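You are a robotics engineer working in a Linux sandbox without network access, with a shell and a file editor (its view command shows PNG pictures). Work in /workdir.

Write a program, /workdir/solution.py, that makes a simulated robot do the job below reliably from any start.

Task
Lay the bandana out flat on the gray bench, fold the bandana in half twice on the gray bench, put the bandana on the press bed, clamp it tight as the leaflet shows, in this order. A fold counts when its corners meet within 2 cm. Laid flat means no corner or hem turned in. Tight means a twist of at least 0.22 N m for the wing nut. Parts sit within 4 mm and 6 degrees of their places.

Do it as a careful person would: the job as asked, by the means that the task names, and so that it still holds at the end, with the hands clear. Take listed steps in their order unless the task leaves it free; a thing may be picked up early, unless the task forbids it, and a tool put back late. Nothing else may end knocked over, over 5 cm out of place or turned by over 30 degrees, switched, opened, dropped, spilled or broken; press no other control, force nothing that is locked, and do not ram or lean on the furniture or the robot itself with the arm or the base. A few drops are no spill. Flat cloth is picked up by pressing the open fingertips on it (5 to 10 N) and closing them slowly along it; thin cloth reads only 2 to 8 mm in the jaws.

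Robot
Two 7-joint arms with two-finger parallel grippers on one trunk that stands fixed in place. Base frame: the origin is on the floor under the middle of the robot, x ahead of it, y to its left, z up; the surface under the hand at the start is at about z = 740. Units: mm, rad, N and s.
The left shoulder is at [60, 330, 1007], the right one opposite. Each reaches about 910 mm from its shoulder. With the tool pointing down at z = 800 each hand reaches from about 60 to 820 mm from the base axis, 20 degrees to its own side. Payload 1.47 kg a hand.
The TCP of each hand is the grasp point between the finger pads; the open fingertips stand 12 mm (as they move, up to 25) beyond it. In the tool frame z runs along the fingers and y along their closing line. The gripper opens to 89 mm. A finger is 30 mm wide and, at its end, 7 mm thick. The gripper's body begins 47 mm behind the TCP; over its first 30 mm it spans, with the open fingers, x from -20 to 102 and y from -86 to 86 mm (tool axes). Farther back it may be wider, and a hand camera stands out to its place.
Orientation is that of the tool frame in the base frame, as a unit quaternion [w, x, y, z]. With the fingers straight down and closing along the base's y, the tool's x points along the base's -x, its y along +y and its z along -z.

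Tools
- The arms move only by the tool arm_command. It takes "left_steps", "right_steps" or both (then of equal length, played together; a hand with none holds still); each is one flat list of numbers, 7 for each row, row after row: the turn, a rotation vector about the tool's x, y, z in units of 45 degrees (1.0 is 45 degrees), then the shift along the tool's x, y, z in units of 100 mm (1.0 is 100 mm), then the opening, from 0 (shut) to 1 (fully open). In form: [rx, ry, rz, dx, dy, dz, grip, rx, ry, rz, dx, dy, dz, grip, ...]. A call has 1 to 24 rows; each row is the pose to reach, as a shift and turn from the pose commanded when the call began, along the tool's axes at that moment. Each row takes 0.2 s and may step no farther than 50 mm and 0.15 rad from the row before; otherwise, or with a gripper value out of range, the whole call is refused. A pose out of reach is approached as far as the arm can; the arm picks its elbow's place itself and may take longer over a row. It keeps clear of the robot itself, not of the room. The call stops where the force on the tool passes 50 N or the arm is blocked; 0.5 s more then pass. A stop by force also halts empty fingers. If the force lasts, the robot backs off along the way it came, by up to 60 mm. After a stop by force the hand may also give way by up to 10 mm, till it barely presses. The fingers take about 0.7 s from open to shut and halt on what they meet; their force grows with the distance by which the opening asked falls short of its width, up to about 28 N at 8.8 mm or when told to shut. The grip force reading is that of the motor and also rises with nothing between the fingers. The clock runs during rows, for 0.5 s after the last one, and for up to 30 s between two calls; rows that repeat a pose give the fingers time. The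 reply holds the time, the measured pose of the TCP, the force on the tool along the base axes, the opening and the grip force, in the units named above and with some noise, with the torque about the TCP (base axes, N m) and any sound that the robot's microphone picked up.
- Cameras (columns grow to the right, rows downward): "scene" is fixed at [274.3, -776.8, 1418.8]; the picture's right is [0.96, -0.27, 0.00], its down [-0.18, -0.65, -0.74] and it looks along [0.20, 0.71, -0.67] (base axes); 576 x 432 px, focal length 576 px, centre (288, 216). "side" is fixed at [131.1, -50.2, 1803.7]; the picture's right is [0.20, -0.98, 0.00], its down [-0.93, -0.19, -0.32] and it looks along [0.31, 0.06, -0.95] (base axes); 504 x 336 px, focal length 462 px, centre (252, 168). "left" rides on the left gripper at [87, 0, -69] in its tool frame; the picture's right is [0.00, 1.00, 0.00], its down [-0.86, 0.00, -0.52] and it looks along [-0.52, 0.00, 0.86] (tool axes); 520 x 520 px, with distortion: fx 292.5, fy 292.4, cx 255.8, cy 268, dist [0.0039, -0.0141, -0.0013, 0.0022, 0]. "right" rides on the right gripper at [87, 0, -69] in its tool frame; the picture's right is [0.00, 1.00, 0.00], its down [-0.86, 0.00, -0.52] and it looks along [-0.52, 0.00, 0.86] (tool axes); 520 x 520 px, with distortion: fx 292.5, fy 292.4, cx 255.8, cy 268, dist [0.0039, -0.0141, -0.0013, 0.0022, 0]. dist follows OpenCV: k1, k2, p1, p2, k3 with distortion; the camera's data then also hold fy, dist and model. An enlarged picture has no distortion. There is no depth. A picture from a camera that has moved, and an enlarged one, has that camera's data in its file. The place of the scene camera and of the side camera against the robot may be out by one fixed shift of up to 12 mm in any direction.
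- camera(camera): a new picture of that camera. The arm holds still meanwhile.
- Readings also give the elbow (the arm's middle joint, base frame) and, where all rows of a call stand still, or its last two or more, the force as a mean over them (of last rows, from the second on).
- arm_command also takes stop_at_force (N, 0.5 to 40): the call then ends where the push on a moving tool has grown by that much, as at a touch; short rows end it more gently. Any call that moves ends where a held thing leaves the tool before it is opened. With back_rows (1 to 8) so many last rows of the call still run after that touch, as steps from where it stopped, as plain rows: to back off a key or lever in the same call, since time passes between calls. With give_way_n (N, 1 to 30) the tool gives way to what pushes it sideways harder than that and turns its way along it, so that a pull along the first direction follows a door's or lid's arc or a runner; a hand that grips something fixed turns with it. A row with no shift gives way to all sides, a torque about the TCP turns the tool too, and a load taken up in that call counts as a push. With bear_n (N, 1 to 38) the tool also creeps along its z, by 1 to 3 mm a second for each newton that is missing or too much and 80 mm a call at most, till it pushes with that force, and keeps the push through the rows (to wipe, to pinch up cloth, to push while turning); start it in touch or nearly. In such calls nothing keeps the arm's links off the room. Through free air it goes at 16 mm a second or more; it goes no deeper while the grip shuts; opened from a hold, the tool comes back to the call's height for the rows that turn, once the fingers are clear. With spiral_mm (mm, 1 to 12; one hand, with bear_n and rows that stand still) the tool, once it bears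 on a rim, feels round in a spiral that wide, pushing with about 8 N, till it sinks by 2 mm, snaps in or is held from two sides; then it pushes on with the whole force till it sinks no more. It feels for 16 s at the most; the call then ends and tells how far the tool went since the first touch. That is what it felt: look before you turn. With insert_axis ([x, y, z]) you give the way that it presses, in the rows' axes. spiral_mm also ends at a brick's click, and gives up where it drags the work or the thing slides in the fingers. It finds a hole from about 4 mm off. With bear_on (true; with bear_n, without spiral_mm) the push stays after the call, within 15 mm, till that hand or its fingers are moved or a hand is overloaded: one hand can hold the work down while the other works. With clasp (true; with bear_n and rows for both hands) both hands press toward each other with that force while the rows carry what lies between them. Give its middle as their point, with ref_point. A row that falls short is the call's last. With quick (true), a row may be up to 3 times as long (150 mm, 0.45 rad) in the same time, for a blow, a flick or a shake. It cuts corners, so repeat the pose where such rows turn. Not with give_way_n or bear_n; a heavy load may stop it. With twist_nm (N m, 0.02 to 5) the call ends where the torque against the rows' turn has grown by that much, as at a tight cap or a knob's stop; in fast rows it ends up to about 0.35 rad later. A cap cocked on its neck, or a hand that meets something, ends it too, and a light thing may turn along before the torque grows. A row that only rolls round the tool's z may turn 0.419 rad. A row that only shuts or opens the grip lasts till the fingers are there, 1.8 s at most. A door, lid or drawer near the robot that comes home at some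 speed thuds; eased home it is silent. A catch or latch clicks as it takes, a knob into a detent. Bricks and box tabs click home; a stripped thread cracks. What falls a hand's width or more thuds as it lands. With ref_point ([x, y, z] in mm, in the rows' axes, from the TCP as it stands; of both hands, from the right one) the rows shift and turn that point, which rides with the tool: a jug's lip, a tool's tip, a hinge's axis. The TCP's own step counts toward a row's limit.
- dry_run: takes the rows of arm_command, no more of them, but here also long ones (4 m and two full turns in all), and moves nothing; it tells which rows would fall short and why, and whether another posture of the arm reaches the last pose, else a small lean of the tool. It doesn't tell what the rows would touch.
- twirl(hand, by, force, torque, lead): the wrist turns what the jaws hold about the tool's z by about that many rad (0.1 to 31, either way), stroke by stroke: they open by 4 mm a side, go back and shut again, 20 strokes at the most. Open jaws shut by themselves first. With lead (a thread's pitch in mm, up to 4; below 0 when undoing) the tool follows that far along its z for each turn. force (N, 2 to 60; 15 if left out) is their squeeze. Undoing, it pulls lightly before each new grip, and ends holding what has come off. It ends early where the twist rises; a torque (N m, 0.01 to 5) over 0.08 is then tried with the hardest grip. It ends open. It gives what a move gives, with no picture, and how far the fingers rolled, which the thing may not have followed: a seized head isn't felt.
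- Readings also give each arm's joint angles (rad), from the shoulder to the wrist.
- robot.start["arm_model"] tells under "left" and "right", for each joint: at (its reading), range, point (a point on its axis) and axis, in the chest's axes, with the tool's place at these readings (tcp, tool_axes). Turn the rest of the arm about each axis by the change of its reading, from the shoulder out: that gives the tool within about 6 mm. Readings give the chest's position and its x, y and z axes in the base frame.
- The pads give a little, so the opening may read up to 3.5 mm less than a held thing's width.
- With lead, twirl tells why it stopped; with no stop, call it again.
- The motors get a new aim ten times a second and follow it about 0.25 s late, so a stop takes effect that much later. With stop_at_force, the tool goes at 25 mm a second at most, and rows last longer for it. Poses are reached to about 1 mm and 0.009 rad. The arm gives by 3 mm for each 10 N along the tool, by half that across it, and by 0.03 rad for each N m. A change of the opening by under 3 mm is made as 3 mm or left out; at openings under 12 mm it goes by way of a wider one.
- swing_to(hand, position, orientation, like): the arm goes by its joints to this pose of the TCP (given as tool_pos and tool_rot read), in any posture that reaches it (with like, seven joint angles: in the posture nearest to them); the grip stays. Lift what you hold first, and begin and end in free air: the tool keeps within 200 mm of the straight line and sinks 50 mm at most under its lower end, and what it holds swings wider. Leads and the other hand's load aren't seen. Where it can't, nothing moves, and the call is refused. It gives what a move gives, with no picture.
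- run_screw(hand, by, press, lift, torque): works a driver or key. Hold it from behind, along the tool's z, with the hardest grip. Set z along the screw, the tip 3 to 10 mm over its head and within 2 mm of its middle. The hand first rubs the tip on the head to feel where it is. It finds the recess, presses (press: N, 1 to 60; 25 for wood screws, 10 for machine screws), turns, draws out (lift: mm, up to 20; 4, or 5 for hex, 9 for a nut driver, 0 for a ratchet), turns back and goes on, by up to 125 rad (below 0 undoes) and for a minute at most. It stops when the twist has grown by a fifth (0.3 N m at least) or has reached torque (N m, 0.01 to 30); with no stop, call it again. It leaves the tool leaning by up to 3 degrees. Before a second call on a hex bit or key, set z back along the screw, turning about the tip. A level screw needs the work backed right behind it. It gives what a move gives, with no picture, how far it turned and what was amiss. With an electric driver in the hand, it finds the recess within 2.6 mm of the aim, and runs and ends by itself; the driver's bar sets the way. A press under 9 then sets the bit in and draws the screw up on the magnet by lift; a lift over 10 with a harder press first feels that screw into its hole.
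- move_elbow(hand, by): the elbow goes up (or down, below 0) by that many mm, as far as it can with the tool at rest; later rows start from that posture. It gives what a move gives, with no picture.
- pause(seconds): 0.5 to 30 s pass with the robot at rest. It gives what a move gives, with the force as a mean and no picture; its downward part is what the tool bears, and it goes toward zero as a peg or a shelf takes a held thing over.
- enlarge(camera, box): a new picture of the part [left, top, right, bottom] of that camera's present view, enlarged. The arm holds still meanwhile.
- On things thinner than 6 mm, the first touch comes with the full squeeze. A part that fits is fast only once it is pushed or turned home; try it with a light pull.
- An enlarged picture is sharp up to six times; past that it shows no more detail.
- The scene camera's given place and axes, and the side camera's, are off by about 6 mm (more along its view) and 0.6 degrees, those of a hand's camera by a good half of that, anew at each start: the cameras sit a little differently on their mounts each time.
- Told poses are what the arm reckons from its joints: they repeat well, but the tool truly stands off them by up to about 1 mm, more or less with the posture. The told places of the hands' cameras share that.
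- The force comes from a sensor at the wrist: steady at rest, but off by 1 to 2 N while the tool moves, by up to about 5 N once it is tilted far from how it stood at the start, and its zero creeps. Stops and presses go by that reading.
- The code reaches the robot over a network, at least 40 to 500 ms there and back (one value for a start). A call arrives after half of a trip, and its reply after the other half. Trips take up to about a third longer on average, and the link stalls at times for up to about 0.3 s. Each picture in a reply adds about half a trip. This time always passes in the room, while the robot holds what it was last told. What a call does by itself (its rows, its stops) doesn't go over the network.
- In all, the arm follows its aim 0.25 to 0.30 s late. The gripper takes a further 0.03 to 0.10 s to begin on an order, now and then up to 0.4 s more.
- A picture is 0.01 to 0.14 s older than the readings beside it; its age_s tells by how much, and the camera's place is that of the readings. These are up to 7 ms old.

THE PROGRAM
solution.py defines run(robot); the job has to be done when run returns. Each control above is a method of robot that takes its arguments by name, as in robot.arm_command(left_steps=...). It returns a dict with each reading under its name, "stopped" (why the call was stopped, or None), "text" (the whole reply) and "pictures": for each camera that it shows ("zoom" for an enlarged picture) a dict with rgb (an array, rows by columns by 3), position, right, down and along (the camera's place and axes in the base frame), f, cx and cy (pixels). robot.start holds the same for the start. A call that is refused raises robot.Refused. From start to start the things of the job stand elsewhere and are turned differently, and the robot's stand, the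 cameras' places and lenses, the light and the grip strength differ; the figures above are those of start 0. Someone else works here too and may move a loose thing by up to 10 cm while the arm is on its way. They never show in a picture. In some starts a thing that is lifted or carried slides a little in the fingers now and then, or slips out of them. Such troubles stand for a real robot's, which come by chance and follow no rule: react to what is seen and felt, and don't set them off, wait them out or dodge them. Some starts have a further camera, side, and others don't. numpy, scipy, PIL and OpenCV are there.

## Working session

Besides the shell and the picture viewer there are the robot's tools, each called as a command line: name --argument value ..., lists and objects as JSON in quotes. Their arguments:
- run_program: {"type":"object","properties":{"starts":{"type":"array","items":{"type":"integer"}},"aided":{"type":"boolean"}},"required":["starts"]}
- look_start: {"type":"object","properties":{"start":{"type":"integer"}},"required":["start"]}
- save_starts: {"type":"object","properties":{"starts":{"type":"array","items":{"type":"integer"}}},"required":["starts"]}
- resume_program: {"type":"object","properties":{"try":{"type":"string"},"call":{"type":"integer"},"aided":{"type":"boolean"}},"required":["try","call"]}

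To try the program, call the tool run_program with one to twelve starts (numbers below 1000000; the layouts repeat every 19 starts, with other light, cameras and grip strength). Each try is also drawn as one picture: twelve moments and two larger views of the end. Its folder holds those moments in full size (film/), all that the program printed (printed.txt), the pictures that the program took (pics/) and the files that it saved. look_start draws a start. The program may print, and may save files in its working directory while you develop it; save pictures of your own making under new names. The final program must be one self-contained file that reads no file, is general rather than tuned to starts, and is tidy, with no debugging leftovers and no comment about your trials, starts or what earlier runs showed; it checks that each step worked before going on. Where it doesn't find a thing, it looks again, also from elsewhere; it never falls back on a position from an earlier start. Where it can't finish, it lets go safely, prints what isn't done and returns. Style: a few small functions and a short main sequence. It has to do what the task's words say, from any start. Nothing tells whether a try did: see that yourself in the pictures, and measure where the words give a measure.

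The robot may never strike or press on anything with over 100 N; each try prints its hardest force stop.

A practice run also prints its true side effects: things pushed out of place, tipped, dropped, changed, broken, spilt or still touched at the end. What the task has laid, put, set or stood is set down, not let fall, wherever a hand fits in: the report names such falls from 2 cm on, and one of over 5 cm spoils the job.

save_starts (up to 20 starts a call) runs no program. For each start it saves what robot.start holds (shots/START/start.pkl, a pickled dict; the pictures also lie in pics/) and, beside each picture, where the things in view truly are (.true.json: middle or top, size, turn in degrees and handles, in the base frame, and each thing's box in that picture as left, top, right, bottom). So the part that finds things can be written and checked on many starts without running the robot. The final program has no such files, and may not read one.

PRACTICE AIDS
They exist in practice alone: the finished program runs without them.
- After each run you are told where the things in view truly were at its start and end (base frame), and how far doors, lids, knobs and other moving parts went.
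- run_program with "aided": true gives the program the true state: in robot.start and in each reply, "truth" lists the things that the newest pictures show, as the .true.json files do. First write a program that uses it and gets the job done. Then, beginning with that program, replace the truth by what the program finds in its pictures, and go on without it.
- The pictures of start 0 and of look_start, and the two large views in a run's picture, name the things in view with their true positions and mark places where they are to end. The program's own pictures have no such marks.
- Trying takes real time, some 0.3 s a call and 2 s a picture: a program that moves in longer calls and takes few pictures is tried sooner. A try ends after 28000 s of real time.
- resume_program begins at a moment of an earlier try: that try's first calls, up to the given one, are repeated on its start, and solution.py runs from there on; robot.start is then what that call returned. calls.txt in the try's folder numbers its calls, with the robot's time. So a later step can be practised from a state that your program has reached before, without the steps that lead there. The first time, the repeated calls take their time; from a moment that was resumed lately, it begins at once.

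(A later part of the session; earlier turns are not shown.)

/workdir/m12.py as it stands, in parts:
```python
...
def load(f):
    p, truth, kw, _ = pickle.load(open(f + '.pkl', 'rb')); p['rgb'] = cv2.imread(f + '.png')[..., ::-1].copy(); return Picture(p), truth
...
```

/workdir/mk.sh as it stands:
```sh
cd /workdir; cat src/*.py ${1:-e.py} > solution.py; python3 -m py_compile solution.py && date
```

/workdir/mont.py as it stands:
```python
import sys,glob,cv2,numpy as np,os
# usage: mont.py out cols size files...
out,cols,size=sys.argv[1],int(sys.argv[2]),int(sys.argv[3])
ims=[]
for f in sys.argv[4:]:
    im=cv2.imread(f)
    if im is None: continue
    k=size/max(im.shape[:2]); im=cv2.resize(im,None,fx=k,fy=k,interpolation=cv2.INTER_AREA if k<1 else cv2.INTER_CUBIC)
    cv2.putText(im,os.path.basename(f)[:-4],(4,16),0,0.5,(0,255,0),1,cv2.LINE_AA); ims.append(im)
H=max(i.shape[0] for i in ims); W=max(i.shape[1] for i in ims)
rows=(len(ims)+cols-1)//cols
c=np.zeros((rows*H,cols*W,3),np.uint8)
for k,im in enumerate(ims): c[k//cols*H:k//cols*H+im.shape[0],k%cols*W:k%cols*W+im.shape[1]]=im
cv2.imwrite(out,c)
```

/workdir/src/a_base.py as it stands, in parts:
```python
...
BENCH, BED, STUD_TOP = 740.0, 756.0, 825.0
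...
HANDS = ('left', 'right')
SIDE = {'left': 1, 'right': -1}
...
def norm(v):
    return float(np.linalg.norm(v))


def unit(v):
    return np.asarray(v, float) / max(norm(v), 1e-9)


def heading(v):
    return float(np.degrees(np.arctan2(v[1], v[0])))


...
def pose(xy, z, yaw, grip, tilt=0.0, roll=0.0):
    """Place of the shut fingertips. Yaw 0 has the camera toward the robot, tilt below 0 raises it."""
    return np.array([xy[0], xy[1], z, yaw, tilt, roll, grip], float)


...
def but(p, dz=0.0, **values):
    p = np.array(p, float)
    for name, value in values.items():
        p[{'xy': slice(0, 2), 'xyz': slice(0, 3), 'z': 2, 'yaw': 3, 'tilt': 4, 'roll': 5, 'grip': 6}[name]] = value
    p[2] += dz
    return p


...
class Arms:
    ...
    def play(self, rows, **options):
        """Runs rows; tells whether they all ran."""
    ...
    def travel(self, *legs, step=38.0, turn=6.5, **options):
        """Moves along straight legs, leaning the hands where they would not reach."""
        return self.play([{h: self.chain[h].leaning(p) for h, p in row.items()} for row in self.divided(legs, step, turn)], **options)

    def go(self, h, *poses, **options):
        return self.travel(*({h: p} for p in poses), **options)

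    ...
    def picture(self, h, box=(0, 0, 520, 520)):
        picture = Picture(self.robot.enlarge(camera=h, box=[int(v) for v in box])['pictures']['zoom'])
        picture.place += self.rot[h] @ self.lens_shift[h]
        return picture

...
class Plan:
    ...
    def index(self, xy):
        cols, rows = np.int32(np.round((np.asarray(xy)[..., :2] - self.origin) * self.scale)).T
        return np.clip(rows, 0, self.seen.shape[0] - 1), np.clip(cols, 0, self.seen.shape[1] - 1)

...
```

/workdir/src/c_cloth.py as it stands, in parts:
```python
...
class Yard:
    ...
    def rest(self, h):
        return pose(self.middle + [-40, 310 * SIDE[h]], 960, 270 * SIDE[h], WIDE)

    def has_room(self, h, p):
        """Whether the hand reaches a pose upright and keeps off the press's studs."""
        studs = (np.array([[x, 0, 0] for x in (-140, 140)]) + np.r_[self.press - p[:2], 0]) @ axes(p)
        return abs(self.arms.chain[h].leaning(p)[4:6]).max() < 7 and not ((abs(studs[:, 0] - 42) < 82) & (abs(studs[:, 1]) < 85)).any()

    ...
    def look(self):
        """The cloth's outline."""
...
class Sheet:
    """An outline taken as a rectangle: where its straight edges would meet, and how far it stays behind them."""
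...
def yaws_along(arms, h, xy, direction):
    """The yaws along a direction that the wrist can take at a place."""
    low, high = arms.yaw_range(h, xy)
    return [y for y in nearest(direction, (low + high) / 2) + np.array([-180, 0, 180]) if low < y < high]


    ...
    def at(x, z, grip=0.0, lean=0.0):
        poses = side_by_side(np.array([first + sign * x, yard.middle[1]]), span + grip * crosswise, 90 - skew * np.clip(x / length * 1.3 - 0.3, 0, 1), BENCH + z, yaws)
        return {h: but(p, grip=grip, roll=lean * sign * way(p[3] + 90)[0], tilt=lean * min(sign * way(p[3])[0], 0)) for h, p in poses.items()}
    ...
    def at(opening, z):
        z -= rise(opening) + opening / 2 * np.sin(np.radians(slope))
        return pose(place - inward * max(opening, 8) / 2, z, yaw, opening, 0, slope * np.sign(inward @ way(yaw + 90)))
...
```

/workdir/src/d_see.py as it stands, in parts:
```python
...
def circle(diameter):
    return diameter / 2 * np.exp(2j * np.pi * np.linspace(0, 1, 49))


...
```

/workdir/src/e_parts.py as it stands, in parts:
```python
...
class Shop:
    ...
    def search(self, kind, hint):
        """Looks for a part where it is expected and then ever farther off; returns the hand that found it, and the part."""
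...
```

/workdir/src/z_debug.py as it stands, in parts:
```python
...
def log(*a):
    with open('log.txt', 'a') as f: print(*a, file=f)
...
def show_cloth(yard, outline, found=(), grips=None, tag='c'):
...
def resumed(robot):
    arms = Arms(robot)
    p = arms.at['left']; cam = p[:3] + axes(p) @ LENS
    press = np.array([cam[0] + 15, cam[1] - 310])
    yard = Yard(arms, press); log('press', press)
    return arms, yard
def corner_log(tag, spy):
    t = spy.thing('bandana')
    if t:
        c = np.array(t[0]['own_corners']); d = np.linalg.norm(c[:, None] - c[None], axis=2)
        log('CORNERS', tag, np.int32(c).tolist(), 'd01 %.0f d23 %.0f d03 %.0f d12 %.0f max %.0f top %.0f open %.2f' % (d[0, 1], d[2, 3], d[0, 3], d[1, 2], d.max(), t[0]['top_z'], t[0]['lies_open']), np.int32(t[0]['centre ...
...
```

View /workdir/v/b.png

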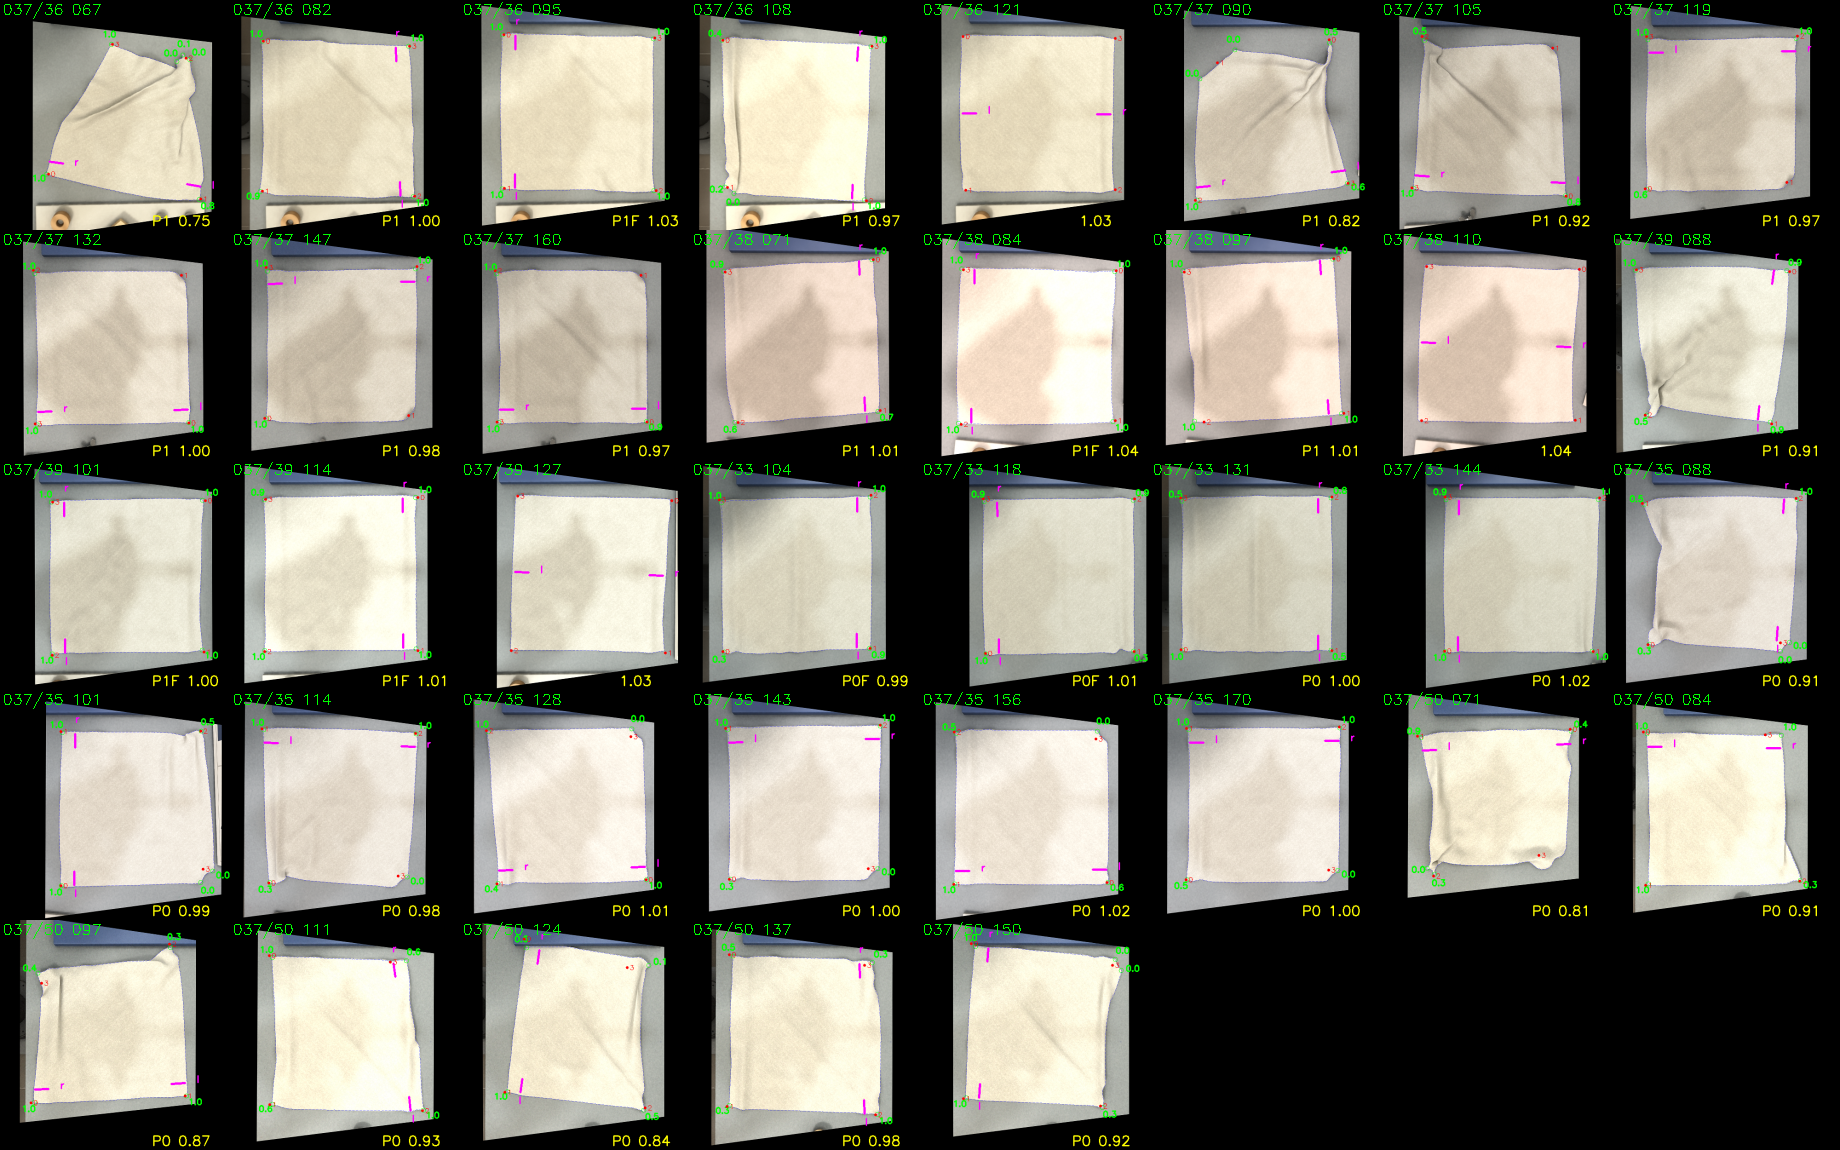

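```bash
cd /workdir && for s in 35 37 50; do echo == $s; grep "CORNERS look" runs/037_start$s/log.txt | cut -c14-100; done; grep -l STROKE runs/03[0-6]*/log.txt | head -30
```

```text
== 35
[[387, 153, 741], [484, 126, 741], [546, -11, 745], [455, 127, 765]] d01 101 d23 167 d0
[[385, 228, 743], [396, 44, 748], [558, -31, 765], [420, 75, 767]] d01 184 d23 174 d03 
[[481, 203, 741], [257, 191, 741], [266, 11, 771], [288, 193, 768]] d01 224 d23 183 d03
[[589, 231, 741], [293, 160, 741], [473, -87, 741], [314, 88, 743]] d01 304 d23 236 d03
[[262, 226, 741], [250, -80, 741], [584, -91, 741], [550, 222, 741]] d01 306 d23 315 d0
[[312, 250, 741], [312, -84, 741], [616, -85, 741], [621, 214, 741]] d01 334 d23 299 d0
[[264, 244, 741], [249, -90, 741], [583, -80, 741], [545, 229, 741]] d01 334 d23 311 d0
[[584, 237, 741], [260, 246, 741], [239, -85, 745], [551, -73, 741]] d01 324 d23 312 d0
[[265, 236, 741], [257, -91, 741], [591, -96, 746], [567, 213, 741]] d01 327 d23 310 d0
[[586, 243, 741], [253, 247, 741], [254, -83, 741], [562, -68, 741]] d01 333 d23 308 d0
[[258, 237, 741], [259, -91, 741], [588, -91, 750], [568, 216, 741]] d01 328 d23 308 d0
== 37
[[364, 28, 750], [453, -22, 741], [576, -71, 741], [425, -5, 792]] d01 102 d23 173 d03 
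[[589, -167, 764], [380, 57, 745], [308, 123, 741], [494, 120, 748]] d01 307 d23 186 d0
[[251, -132, 743], [232, 183, 741], [325, 206, 741], [466, 79, 741]] d01 316 d23 190 d0
[[286, -131, 745], [498, 75, 740], [452, 179, 741], [569, 16, 741]] d01 296 d23 201 d03
[[567, -137, 746], [326, -88, 742], [280, 208, 746], [610, 173, 741]] d01 246 d23 332 d
[[583, 200, 745], [550, -114, 762], [274, -143, 748], [249, 183, 741]] d01 316 d23 327 
[[257, 184, 744], [559, 165, 762], [586, -145, 744], [259, -145, 741]] d01 303 d23 327 
[[589, 194, 743], [568, -120, 762], [252, -137, 741], [256, 196, 741]] d01 315 d23 333 
[[256, 184, 743], [562, 172, 762], [585, -144, 744], [258, -143, 741]] d01 307 d23 327 
[[585, 191, 744], [567, -120, 762], [256, -136, 741], [260, 192, 741]] d01 312 d23 328 
== 50
[[481, 193, 751], [558, 133, 741], [645, 76, 741], [562, 153, 799]] d01 98 d23 127 d03 
[[618, 23, 766], [533, 36, 741], [463, 213, 741], [506, 106, 753]] d01 90 d23 116 d03 1
[[536, -14, 792], [430, 128, 741], [666, 313, 741], [427, 95, 742]] d01 184 d23 323 d03
[[670, -37, 749], [341, -24, 741], [376, 279, 741], [605, 234, 741]] d01 329 d23 233 d0
[[332, -33, 741], [337, 299, 741], [669, 287, 749], [597, -27, 742]] d01 332 d23 322 d0
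[[328, 272, 743], [662, 257, 741], [628, -72, 741], [350, 13, 741]] d01 334 d23 291 d03
[[345, -47, 741], [346, 276, 741], [676, 287, 747], [607, -33, 743]] d01 323 d23 327 d0
[[399, -83, 741], [357, 249, 741], [659, 280, 750], [623, -21, 741]] d01 335 d23 303 d0
[[346, -49, 742], [340, 280, 741], [657, 291, 761], [639, -26, 741]] d01 329 d23 318 d0
[[372, -72, 744], [354, 263, 741], [652, 279, 741], [678, -26, 741]] d01 335 d23 306 d0
runs/033_start3/log.txt
runs/034_start0/log.txt
runs/034_start1/log.txt
runs/034_start11/log.txt
runs/034_start2/log.txt
runs/034_start4/log.txt
runs/035_start19/log.txt
runs/035_start20/log.txt
runs/035_start21/log.txt
runs/035_start22/log.txt
runs/035_start23/log.txt
runs/035_start24/log.txt
runs/035_start25/log.txt
runs/035_start26/log.txt
runs/035_start27/log.txt
runs/035_start28/log.txt
runs/035_start30/log.txt
runs/035_start31/log.txt
runs/036_start32/log.txt
runs/036_start33/log.txt
runs/036_start35/log.txt
runs/036_start36/log.txt
runs/036_start37/log.txt
runs/036_start38/log.txt
runs/036_start39/log.txt
runs/036_start40/log.txt
runs/036_start43/log.txt
runs/036_start46/log.txt
```

```bash
cd /workdir && cat > ears.py <<'E'
import sys,glob,pickle,cv2,numpy as np
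# crops round turned-in corners: args run/start/num
ims=[]
for a in sys.argv[1:]:
    r,s,n,k=a.split('/'); d=f'runs/{r}_start{s}'
    meta,truth,kw,_=pickle.load(open(f'{d}/p{int(n):03d}.pkl','rb')); im=cv2.imread(f'{d}/p{int(n):03d}.png')
    t=[t for t in truth if t['name']=='bandana'][0]; c=np.array(t['own_corners'][int(k)])
    R=np.array([meta['right'],meta['down'],meta['along']]); q=R@(c-meta['position']); u,v=meta['f']*q[:2]/q[2]+[meta['cx'],meta['cy']]
    h=meta['f']*55/q[2]; M=np.float32([[150/h,0,150-u*150/h],[0,150/h,150-v*150/h]])
    o=cv2.warpAffine(im,M,(300,300),flags=cv2.INTER_CUBIC); o=np.clip((o.astype(float)-o.mean())*1.8+140,0,255).astype(np.uint8)
    cv2.circle(o,(150,150),2,(0,0,255),-1); cv2.putText(o,a+' z%d'%c[2],(3,15),0,0.5,(0,255,0),1); ims.append(o)
ims+=[ims[0]*0]*(-len(ims)%6)
cv2.imwrite('v/a.png',np.vstack([np.hstack(ims[i:i+6]) for i in range(0,len(ims),6)]))
E
python3 ears.py 037/35/{101,114,128,143,156,170}/3 037/37/{90,105,119,132,147,160}/1 037/50/{71,84,97,111,124,137}/3
```

```text
(no output)
```

View /workdir/v/a.png

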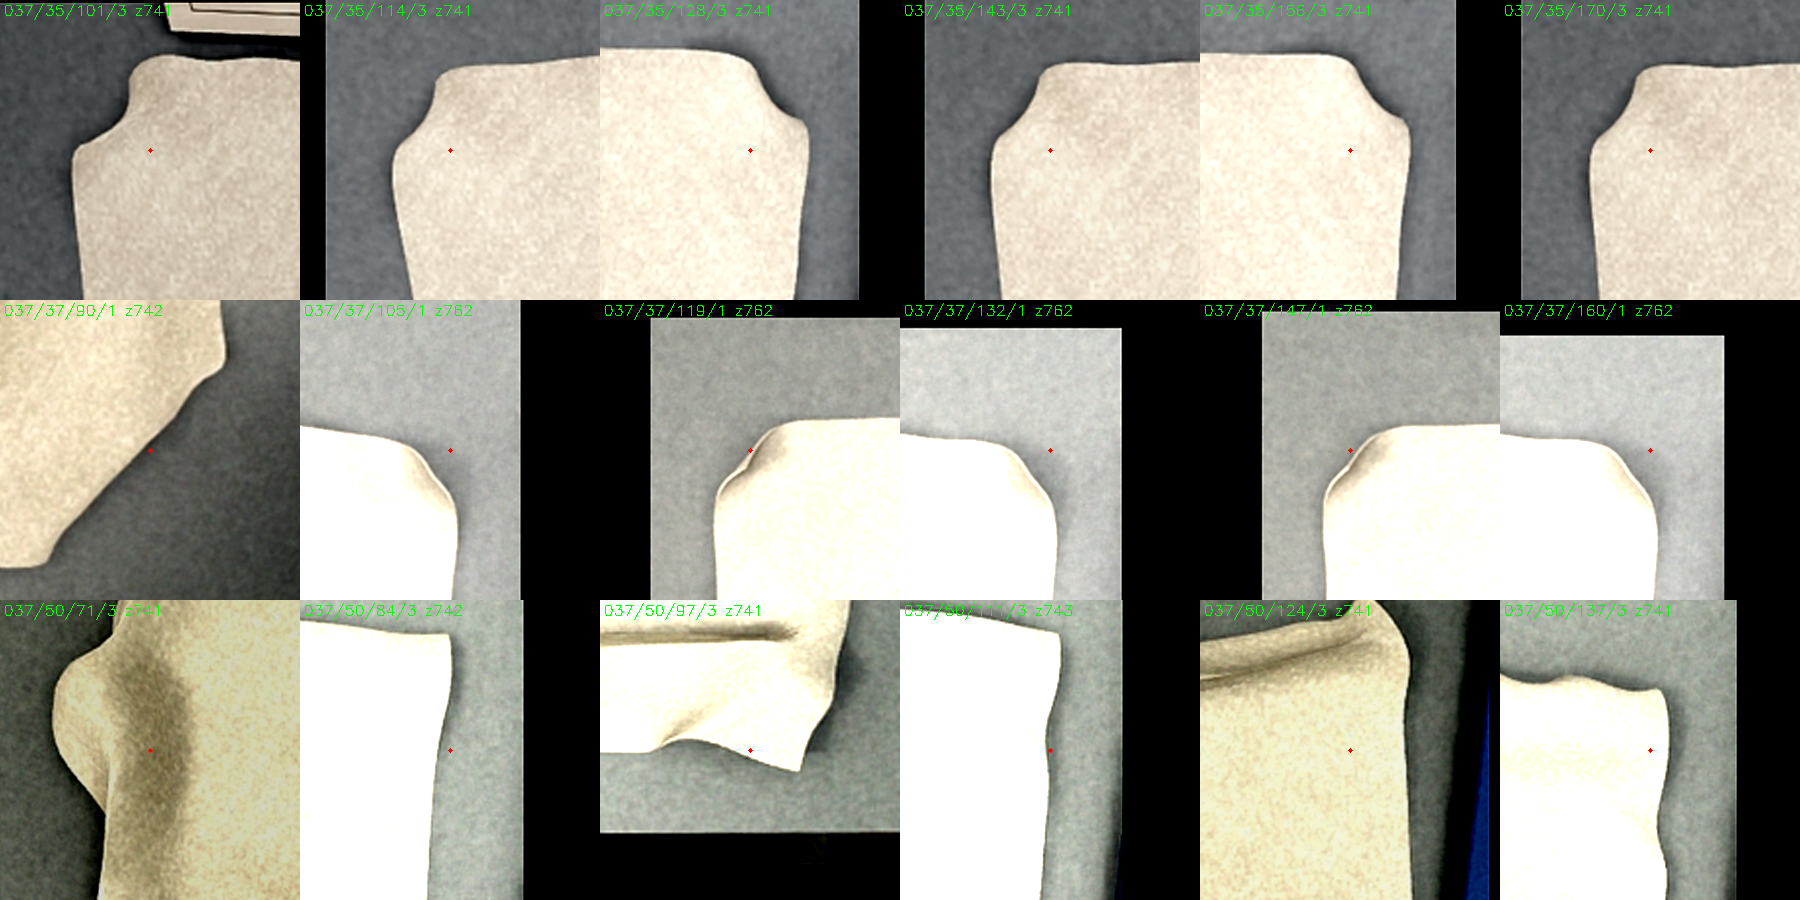

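```bash
cd /workdir && python3 - <<'E'
import glob,re
for f in sorted(glob.glob('runs/03[3-6]_*/log.txt')):
    L=[l.strip() for l in open(f)]
    for i,l in enumerate(L):
        if l.startswith('STROKE'):
            prev=[x for x in L[:i] if x.startswith('CORNERS')][-1]
            if not prev.startswith('CORNERS look'): continue
            ps=[x for x in L[:i] if x.startswith('SHEET')][-1]
            nx=next((x for x in L[i:] if x.startswith('CORNERS')),''); ns=next((x for x in L[i:] if x.startswith('SHEET')),'')
            pic=[x for x in L[:i] if ' pic ' in x][-1].split()[0]
            print(f[5:-8],pic,prev[13:85],ps[28:70],'\n          ->',nx[13:85],ns[28:70])
E
```

```text
Traceback (most recent call last):
  File "<stdin>", line 6, in <module>
IndexError: list index out of range
```

```bash
cd /workdir && python3 - <<'E'
import glob,re
for f in sorted(glob.glob('runs/03[3-6]_*/log.txt')):
    L=[l.strip() for l in open(f)]
    for i,l in enumerate(L):
        if l.startswith('STROKE'):
            prev=([x for x in L[:i] if x.startswith('CORNERS')] or [''])[-1]
            if not prev.startswith('CORNERS look'): continue
            ps=[x for x in L[:i] if x.startswith('SHEET')][-1]
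            nx=next((x for x in L[i:] if x.startswith('CORNERS')),''); ns=next((x for x in L[i:] if x.startswith('SHEET')),'')
            pic=[x for x in L[:i] if ' pic ' in x][-1].split()[0]
            print(f[5:-8],pic,prev[13:85],ps[28:70],'\n          ->',nx[13:85],ns[28:70])
E
```

```text
034_start2 202 [[611, -38, 741], [574, 259, 748], [281, 292, 746], [282, -36, 742]] d01  short [ 3.  3.  1. 23.] sides [330. 323.  
          -> [[611, -38, 741], [574, 256, 745], [281, 292, 746], [282, -36, 742]] d01  short [ 1.  2.  2. 21.] sides [329. 324. 
034_start4 197 [[296, -96, 741], [252, 221, 742], [581, 239, 750], [582, -82, 746]] d01  short [16.  0.  6.  3.] sides [327. 304.  
          -> [[296, -96, 741], [253, 219, 742], [581, 239, 750], [582, -82, 746]] d01  short [16.  0.  6.  3.] sides [325. 304. 
035_start19 101 [[249, 143, 741], [248, -189, 741], [583, -197, 741], [537, 105, 741]] d  short [ 5.  2.  2. 25.] sides [334. 330.  
          -> [[252, 146, 741], [249, -189, 741], [584, -194, 741], [533, 96, 741]] d0  short [ 3.  2.  2. 22.] sides [337. 329. 
035_start22 68 [[258, 180, 741], [283, -140, 741], [611, -116, 741], [574, 217, 743]] d  short [11.  0.  2.  1.] sides [327. 330.  
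          -> [[258, 178, 742], [283, -141, 741], [611, -116, 741], [574, 217, 743]] d  short [11.  0.  2.  1.] sides [327. 330. 
035_start23 72 [[584, -98, 742], [254, -73, 741], [258, 230, 741], [583, 235, 741]] d01  short [6. 8. 3. 2.] sides [323. 322. 336. 
          -> [[584, -98, 742], [256, -67, 741], [259, 230, 741], [583, 235, 741]] d01  short [ 5. 13.  3.  2.] sides [320. 323. 
035_start30 145 [[330, 182, 741], [622, 157, 741], [651, -153, 745], [341, -124, 756]] d  short [25.  1. 13.  1.] sides [334. 325.  
          -> [[330, 182, 741], [619, 154, 741], [651, -153, 746], [324, -139, 757]] d  short [ 3.  0. 12.  0.] sides [329. 320. 
035_start30 145 [[330, 182, 741], [622, 157, 741], [651, -153, 745], [341, -124, 756]] d  short [25.  1. 13.  1.] sides [334. 325.  
          -> [[330, 182, 741], [619, 154, 741], [651, -153, 746], [324, -139, 757]] d  short [ 3.  0. 12.  0.] sides [329. 320. 
036_start32 45 [[352, -137, 744], [653, -113, 761], [668, 208, 741], [334, 184, 743]] d  short [ 1.  3.  7. 11.] sides [331. 315.  
          -> [[352, -137, 744], [659, -120, 754], [668, 208, 741], [334, 184, 743]] d  short [1. 3. 7. 1.] sides [331. 316. 317.
036_start33 44 [[609, 161, 741], [275, 148, 741], [283, -182, 743], [605, -170, 741]] d  short [ 2. 12.  5.  3.] sides [328. 320.  
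          -> [[609, 161, 741], [275, 148, 741], [284, -180, 741], [605, -170, 741]] d  short [3. 2. 3. 5.] sides [336. 328. 318.
036_start33 93 [[283, 144, 741], [279, -185, 741], [613, -188, 741], [608, 146, 743]] d  short [ 5. 10.  1.  4.] sides [331. 326.  
          -> [[283, 144, 741], [280, -185, 741], [613, -188, 741], [608, 146, 743]] d  short [4. 7. 2. 4.] sides [329. 325. 337.
036_start36 45 [[365, 194, 743], [332, -126, 741], [657, -162, 747], [644, 160, 751]] d  short [ 0.  2.  4. 10.] sides [295. 325.  
          -> [[365, 194, 743], [332, -126, 741], [658, -162, 746], [649, 167, 750]] d  short [0. 2. 2. 3.] sides [295. 327. 328.
036_start37 71 [[254, 189, 741], [565, 169, 741], [585, -145, 741], [253, -123, 745]] d  short [ 4.  1.  0. 12.] sides [323. 303.  
          -> [[254, 189, 741], [561, 169, 741], [585, -145, 741], [253, -123, 745]] d  short [ 5.  2.  1. 11.] sides [323. 306. 
036_start39 56 [[582, 247, 741], [569, -64, 741], [254, -81, 741], [255, 242, 741]] d01  short [ 9.  9. 14.  5.] sides [335. 337.  
          -> [[582, 247, 741], [570, -64, 741], [258, -80, 741], [255, 242, 741]] d01  short [ 6. 11. 14.  5.] sides [333. 338. 
036_start39 56 [[582, 247, 741], [569, -64, 741], [254, -81, 741], [255, 242, 741]] d01  short [ 9.  9. 14.  5.] sides [335. 337.  
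          -> [[582, 247, 741], [570, -64, 741], [258, -80, 741], [255, 242, 741]] d01  short [ 6. 11. 14.  5.] sides [333. 338. 
036_start39 56 [[582, 247, 741], [569, -64, 741], [254, -81, 741], [255, 242, 741]] d01  short [ 9.  9. 14.  5.] sides [335. 337.  
          -> [[582, 247, 741], [570, -64, 741], [258, -80, 741], [255, 242, 741]] d01  short [ 6. 11. 14.  5.] sides [333. 338. 
036_start40 74 [[618, -43, 741], [285, -26, 741], [286, 289, 743], [617, 291, 741]] d01  short [5. 9. 2. 3.] sides [327. 332. 334. 
          -> [[618, -43, 741], [286, -27, 741], [286, 289, 743], [617, 291, 741]] d01  short [5. 5. 2. 4.] sides [324. 330. 335.
036_start40 95 [[654, -21, 741], [322, -31, 741], [323, 304, 744], [659, 290, 741]] d01  short [ 2.  3. 13. 12.] sides [335. 335.  
          -> [[653, -24, 741], [322, -30, 741], [323, 304, 744], [658, 289, 741]] d01  short [ 1.  3. 12. 11.] sides [336. 338. 
036_start40 95 [[654, -21, 741], [322, -31, 741], [323, 304, 744], [659, 290, 741]] d01  short [ 2.  3. 13. 12.] sides [335. 335.  
          -> [[653, -24, 741], [322, -30, 741], [323, 304, 744], [658, 289, 741]] d01  short [ 1.  3. 12. 11.] sides [336. 338. 
036_start46 60 [[356, 372, 741], [666, 329, 740], [659, 18, 741], [336, 41, 741]] d01 3  short [ 1.  5.  4. 11.] sides [334. 330.  
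          -> [[356, 372, 741], [667, 327, 741], [659, 18, 741], [336, 41, 741]] d01 3  short [ 1.  5.  4. 14.] sides [334. 330. 
```

```bash
cd /workdir && cat > defects.py <<'E'
import glob,re,ast,sys,numpy as np,collections
def dev(c):
    # inward shortfall of each corner against the best 333 square through the others
    out=[]
    for k in range(4):
        a,o,b=c[k-1,:2],c[k-2,:2],c[k-3,:2]
        out.append(np.linalg.norm(a+b-o-c[k,:2])*(np.linalg.norm(a-b)>450)*(np.linalg.norm(c[k,:2]-o)<np.linalg.norm(a-b)))
    s=[np.linalg.norm(c[k,:2]-c[k-1,:2]) for k in range(4)]
    return [max(0,333-min(s[k],s[k-3]))*(max(0,333-s[k])>0)*(np.linalg.norm(c[k,:2]-c[k-2,:2])<462) for k in range(4)]
def short(c):
    # fit a 333 square by the outermost three corners
    best=None
    for skip in range(4):
        idx=[k for k in range(4) if k!=skip]
        for m in (1,-1):
            S=np.array([[0,0],[333,0],[333,333*m],[0,333*m]],float); A=S[idx]-S[idx].mean(0); B=c[idx,:2]-c[idx,:2].mean(0)
            th=np.arctan2((A[:,0]*B[:,1]-A[:,1]*B[:,0]).sum(),(A*B).sum()); R=np.array([[np.cos(th),-np.sin(th)],[np.sin(th),np.cos(th)]])
            e=np.linalg.norm((S-S[idx].mean(0))@R.T+c[idx,:2].mean(0)-c[:,:2],axis=1)
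            if best is None or e[idx].sum()<best[0]: best=(e[idx].sum(),e)
    return best[1]
tab=collections.defaultdict(list)
for f in sorted(glob.glob('runs/0%s_*/log.txt'%sys.argv[1])):
    prev=None;sign=None;hands={};pin=None
    for l in open(f):
        m=re.findall(r' ([lr])\[([-\d.]+), ([-\d.]+), ([-\d.]+)\]',l)
        for h,x,y,z in m: hands[h]=np.array([float(x),float(y)])
        if l.startswith('gaps'): sign=-1 if '[-1' in l.split('}')[-1] else 1; pin=list(hands.values())
        if l.startswith('CORNERS'):
            if not l.startswith('CORNERS look'): prev=None; continue
            c=np.array(ast.literal_eval(l[13:l.index(']]')+2]),float); op=float(re.search(r'open ([\d.]+)',l).group(1))
            if prev is not None and sign and prev[1]>0.85 and op>0.7:
                e0,e1=short(prev[0]),short(c)
                for k in range(4):
                    held=min(np.linalg.norm(prev[0][k,:2]-p) for p in pin)<80
                    kind='ok' if e0[k]<14 else 'under' if prev[0][k,2]<=743 else 'top'
                    tab[kind,'held' if held else 'trail',sign].append((int(e0[k]),int(e1[k]),f[5:-8].replace('_start','/')))
            prev=(c,op);sign=None
for k,v in sorted(tab.items()):
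    print(k,len(v),'ok after: %d'%sum(b<14 for a,b,_ in v),[x for x in v] if k[0]!='ok' else '')
E
python3 defects.py '3[3-7]'
```

```text
('ok', 'held', -1) 75 ok after: 56 
('ok', 'held', 1) 52 ok after: 32 
('ok', 'trail', -1) 49 ok after: 43 
('ok', 'trail', 1) 41 ok after: 34 
('top', 'held', -1) 5 ok after: 2 [(15, 6, '035/26'), (59, 24, '035/27'), (27, 13, '036/39'), (27, 71, '036/39'), (24, 24, '036/46')]
('top', 'held', 1) 5 ok after: 4 [(16, 2, '034/5'), (26, 10, '036/32'), (46, 6, '036/36'), (23, 10, '037/38'), (21, 31, '037/40')]
('top', 'trail', -1) 16 ok after: 3 [(69, 53, '034/2'), (14, 22, '035/19'), (67, 60, '035/19'), (51, 4, '035/19'), (24, 2, '035/27'), (15, 58, '036/39'), (58, 23, '036/39'), (33, 61, '036/46'), (14, 14, '036/46'), (68, 67, '036/46'), (55, 37, '037/37'), (37, 26, '037/37'), (26, 30, '037/37'), (30, 29, '037/37'), (90, 4, '037/40'), (17, 21, '037/40')]
('top', 'trail', 1) 4 ok after: 2 [(55, 80, '034/2'), (61, 68, '036/46'), (47, 3, '037/39'), (15, 3, '037/39')]
('under', 'held', -1) 10 ok after: 2 [(39, 41, '035/19'), (25, 28, '035/19'), (15, 7, '036/34'), (61, 27, '036/39'), (35, 16, '036/39'), (73, 22, '036/46'), (33, 32, '036/46'), (30, 29, '036/50'), (15, 10, '037/40'), (67, 81, '037/50')]
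('under', 'held', 1) 11 ok after: 3 [(17, 14, '036/46'), (22, 24, '036/46'), (18, 5, '036/50'), (45, 42, '036/50'), (80, 62, '037/32'), (27, 59, '037/32'), (43, 35, '037/35'), (17, 7, '037/36'), (14, 7, '037/39'), (74, 101, '037/50'), (40, 29, '037/50')]
('under', 'trail', -1) 25 ok after: 11 [(38, 23, '034/4'), (124, 58, '035/19'), (79, 4, '035/19'), (33, 28, '035/23'), (26, 8, '035/27'), (22, 7, '036/33'), (29, 1, '036/34'), (15, 2, '036/34'), (16, 35, '036/39'), (51, 0, '036/40'), (14, 1, '036/40'), (40, 17, '036/46'), (42, 8, '036/50'), (29, 7, '036/50'), (62, 27, '037/32'), (27, 85, '037/34'), (17, 8, '037/35'), (35, 46, '037/35'), (46, 33, '037/35'), (33, 36, '037/35'), (36, 30, '037/35'), (30, 33, '037/35'), (31, 15, '037/40'), (122, 6, '037/46'), (81, 74, '037/50')]
('under', 'trail', 1) 23 ok after: 14 [(22, 4, '034/5'), (54, 2, '034/5'), (69, 67, '035/19'), (35, 7, '035/25'), (30, 15, '035/26'), (50, 91, '035/30'), (34, 1, '035/31'), (36, 42, '036/37'), (27, 20, '036/39'), (16, 3, '036/40'), (18, 18, '036/40'), (30, 33, '036/46'), (34, 33, '036/46'), (14, 3, '036/50'), (29, 2, '037/32'), (21, 2, '037/32'), (59, 24, '037/32'), (28, 8, '037/32'), (16, 4, '037/35'), (32, 8, '037/36'), (25, 2, '037/38'), (25, 5, '037/43'), (22, 3, '037/46')]
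```

```bash
cd /workdir; grep -n -E "^(11[2-5]) " runs/037_start35/log.txt | cut -c1-120; sed -n '112,116p' runs/037_start35/calls.txt | cut -c1-150; cat > e.py <<'E'
CAP = 900; VAR = {'P': 1}
def peek(arms, h, tag):
    arms.picture(h, (106, 100, 406, 400)); corner_log(tag, arms.robot)
def rub(yard, place, inward, length, force=3):
    arms = yard.arms
    for h in sorted(HANDS, key=lambda h: -SIDE[h] * (place[1] - yard.middle[1])):
        for yaw in sorted(yaws_along(arms, h, place, heading(inward) + 90), key=lambda y: abs(y - 180 * SIDE[h])):
            p = pose(place, BENCH, yaw, 0)
            if yard.has_room(h, p):
                other = HANDS[h == 'left']
                arms.travel({other: yard.rest(other), h: but(p, dz=110)}, {h: but(p, dz=22)})
                arms.go(h, but(p, dz=-6), step=2.5, stop_at_force=3)
                peek(arms, h, 'touch')
                p = arms.at[h]
                arms.play([{h: but(p, xy=place + inward * k)} for k in np.r_[0, 0, np.linspace(0, length, 9)]], bear_n=force)
                peek(arms, h, 'in')
                p = arms.at[h]
                arms.play([{h: but(p, xy=place + inward * k)} for k in np.linspace(length, 0, 9)], bear_n=force)
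                peek(arms, h, 'out')
                return arms.go(h, but(arms.at[h], dz=130))
def job(robot):
    arms, yard = resumed(robot)
    sheet = Sheet(yard.look()); corner_log('look', robot); show_cloth(yard, sheet.outline)
    k = np.argmax(sheet.short); inward = unit(sheet.middle - sheet.corners[k])
    rub(yard, sheet.corners[k] + (sheet.short[k] + 2) * inward, inward, 40)
    sheet = Sheet(yard.look()); corner_log('look', robot); show_cloth(yard, sheet.outline)
E
./mk.sh
```

```text
165:112 arm_c 290.9 1840s  l[363.6, 76.0, 1173.4] F[0.0, -0.1, 0.0] T-0.02 w88.8 q[-0.4  0.4  0.7] e1295 r[391.0, -234.1
166:113 pic l
167:114 pic l
171:115 arm_c 295.5 1856s  l[267.1, -60.5, 783.0] F[-0.1, -0.3, -0.1] T0.0 w43.6 q[0.3 0.6 1.3] e1275 r[568.3, -51.4, 78
112 290.9 s arm_command
113 291.0 s enlarge
114 291.2 s enlarge
115 295.5 s arm_command
116 296.9 s arm_command
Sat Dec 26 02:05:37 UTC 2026
```

resume_program --try "037_start35" --call 114 --aided true

```text
start 35: the program ran to its end; ended at 309 s after 14 calls; force stops 0; side effects: none; picture: runs/038_start35/film.png
truly, at the start (base frame, mm): bandana middle [492.0, 99.0, 761.0], its own corners [[387.0, 153.0, 741.0], [484.0, 126.0, 741.0], [546.0, -11.0, 745.0], [455.0, 127.0, 765.0]], 19% lying open; gray bench top [618.0, 90.0, 740.0], turned -90.0 degrees; press bed top [433.0, -235.0, 756.0], turned -90.0 degrees; diamond resist plate middle [445.0, 413.0, 770.0], turned -85.0 degrees; pressure puck middle [326.0, 342.0, 757.0], turned -85.0 degrees; clamp bar middle [433.0, 547.0, 762.0], turned -85.0 degrees; stop collar middle [354.0, 475.0, 757.0], turned -85.0 degrees; steel washer middle [535.0, 361.0, 757.0], turned -85.0 degrees; stop collar middle [524.0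, 490.0, 757.0], turned -85.0 degrees; steel washer middle [595.0, 366.0, 757.0], turned -85.0 degrees; wing nut middle [253.0, 373.0, 750.0], turned 104.0 degrees; wing nut middle [696.0, 446.0, 748.0], turned 151.0 degrees; press parts board middle [442.0, 448.0, 750.0], turned -85.0 degrees; shibori press middle [433.0, -235.0, 782.0], turned -90.0 degrees; press leaflet middle [737.0, -10.0, 873.0], turned -92.0 degrees
truly, at the end (base frame, mm): bandana middle [412.0, 78.0, 742.0], its own corners [[264.0, 244.0, 741.0], [249.0, -90.0, 741.0], [583.0, -80.0, 741.0], [545.0, 231.0, 741.0]], 95% lying open; gray bench top [618.0, 90.0, 740.0], turned -90.0 degrees; press bed top [433.0, -235.0, 756.0], turned -90.0 degrees; diamond resist plate middle [445.0, 413.0, 770.0], turned -85.0 degrees; pressure puck middle [326.0, 342.0, 757.0], turned -85.0 degrees; clamp bar middle [433.0, 547.0, 762.0], turned -85.0 degrees; stop collar middle [354.0, 475.0, 757.0], turned -85.0 degrees; steel washer middle [535.0, 361.0, 757.0], turned -85.0 degrees; stop collar middle [524.0, 490.0, 757.0], turned -85.0 degrees; steel washer middle [595.0, 366.0, 757.0], turned -85.0 degrees; wing nut middle [253.0, 373.0, 750.0], turned 104.0 degrees; wing nut middle [696.0, 446.0, 748.0], turned 151.0 degrees; shibori press middle [433.0, -235.0, 782.0], turned -90.0 degrees; press leaflet middle [738.0, -10.0, 873.0], turned -92.0 degrees
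```

```bash
cd /workdir; cut -c1-190 runs/038_start35/log.txt; python3 mont.py v/a.png 5 380 runs/038_start35/c003.png runs/038_start35/p006.png runs/038_start35/p008.png runs/038_start35/p010.png runs/038_start35/c014.png
```

```text
press [ 447.8 -233.6]
1 arm_c 292.1 3s  l[363.2, 76.2, 1173.1] F[-0.5, 0.0, 0.0] T-0.02 w88.8 q[-0.4  0.4  0.6] e1295 r[392.5, -233.4, 985.3] F[-0.1, -0.3, -0.3] T0.01 w88.8 q[-0.5  0.4  1.7] e1291 
2 pic l
free 213.7623179961563 240 639.7623179961563 [ 447.8 -233.6]
3 pic l
SHEET box 341 336 area 0.986 short [ 0.  4.  3. 20.] sides [329. 335. 339. 301.] skew 14 wave 7
CORNERS look [[264, 244, 741], [249, -90, 741], [583, -80, 741], [545, 229, 741]] d01 334 d23 311 d03 281 d12 334 max 455 top 757 open 0.96 [412  78 742]
4 arm_c 296.1 17s  l[553.0, 235.4, 786.6] F[-0.2, -0.1, 0.2] T-0.01 w0.0 q[ 0.4  0.  -0.5] e1260 r[392.7, -233.5, 984.9] F[-0.3, 0.0, 0.1] T0.0 w88.8 q[-0.5  0.4  1.7] e1289 
5 arm_c 299.0 34s {'stop_at_force': 3} l[552.1, 236.2, 766.3] F[-0.4, -0.2, 0.3] T0.0 w0.0 q[ 0.4  0.  -0.5] e1253 stopped in row 12 (left hand): the force on the tool changed by as much as 
6 pic l
CORNERS touch [[264, 244, 741], [249, -90, 741], [583, -80, 741], [546, 231, 740]] d01 334 d23 313 d03 282 d12 334 max 455 top 757 open 0.95 [412  78 742]
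7 arm_c 302.0 56s {'bear_n': 3} l[527.6, 206.5, 766.2] F[0.4, 0.7, 2.7] T-0.01 w0.0 q[ 0.4  0.  -0.4] e1259 
8 pic l
CORNERS in [[264, 244, 741], [249, -90, 741], [583, -80, 741], [521, 201, 740]] d01 334 d23 288 d03 261 d12 334 max 455 top 763 open 0.93 [411  77 742]
9 arm_c 304.6 78s {'bear_n': 3} l[552.2, 237.2, 766.1] F[-0.6, -0.6, 2.7] T-0.01 w0.0 q[ 0.4  0.  -0.5] e1252 
10 pic l
CORNERS out [[264, 244, 741], [249, -90, 741], [583, -80, 741], [546, 232, 740]] d01 334 d23 314 d03 282 d12 334 max 455 top 757 open 0.95 [412  78 742]
11 arm_c 306.3 86s  l[552.5, 237.0, 894.4] F[0.1, 0.0, -0.6] T-0.02 w0.0 q[ 0.2  0.  -0.5] e1285 
12 arm_c 308.9 91s  l[363.5, 76.8, 1173.8] F[-0.1, 0.4, -0.2] T-0.04 w88.8 q[-0.4  0.4  0.6] e1295 r[393.1, -233.6, 985.3] F[-0.2, -0.2, 0.1] T0.01 w88.8 q[-0.5  0.4  1.7] e1291 
13 pic l
14 pic l
SHEET box 341 337 area 0.988 short [ 0.  5.  3. 17.] sides [329. 336. 336. 302.] skew 13 wave 5
CORNERS look [[264, 244, 741], [249, -90, 741], [583, -80, 741], [545, 231, 741]] d01 334 d23 313 d03 281 d12 334 max 455 top 757 open 0.95 [412  78 742]
```

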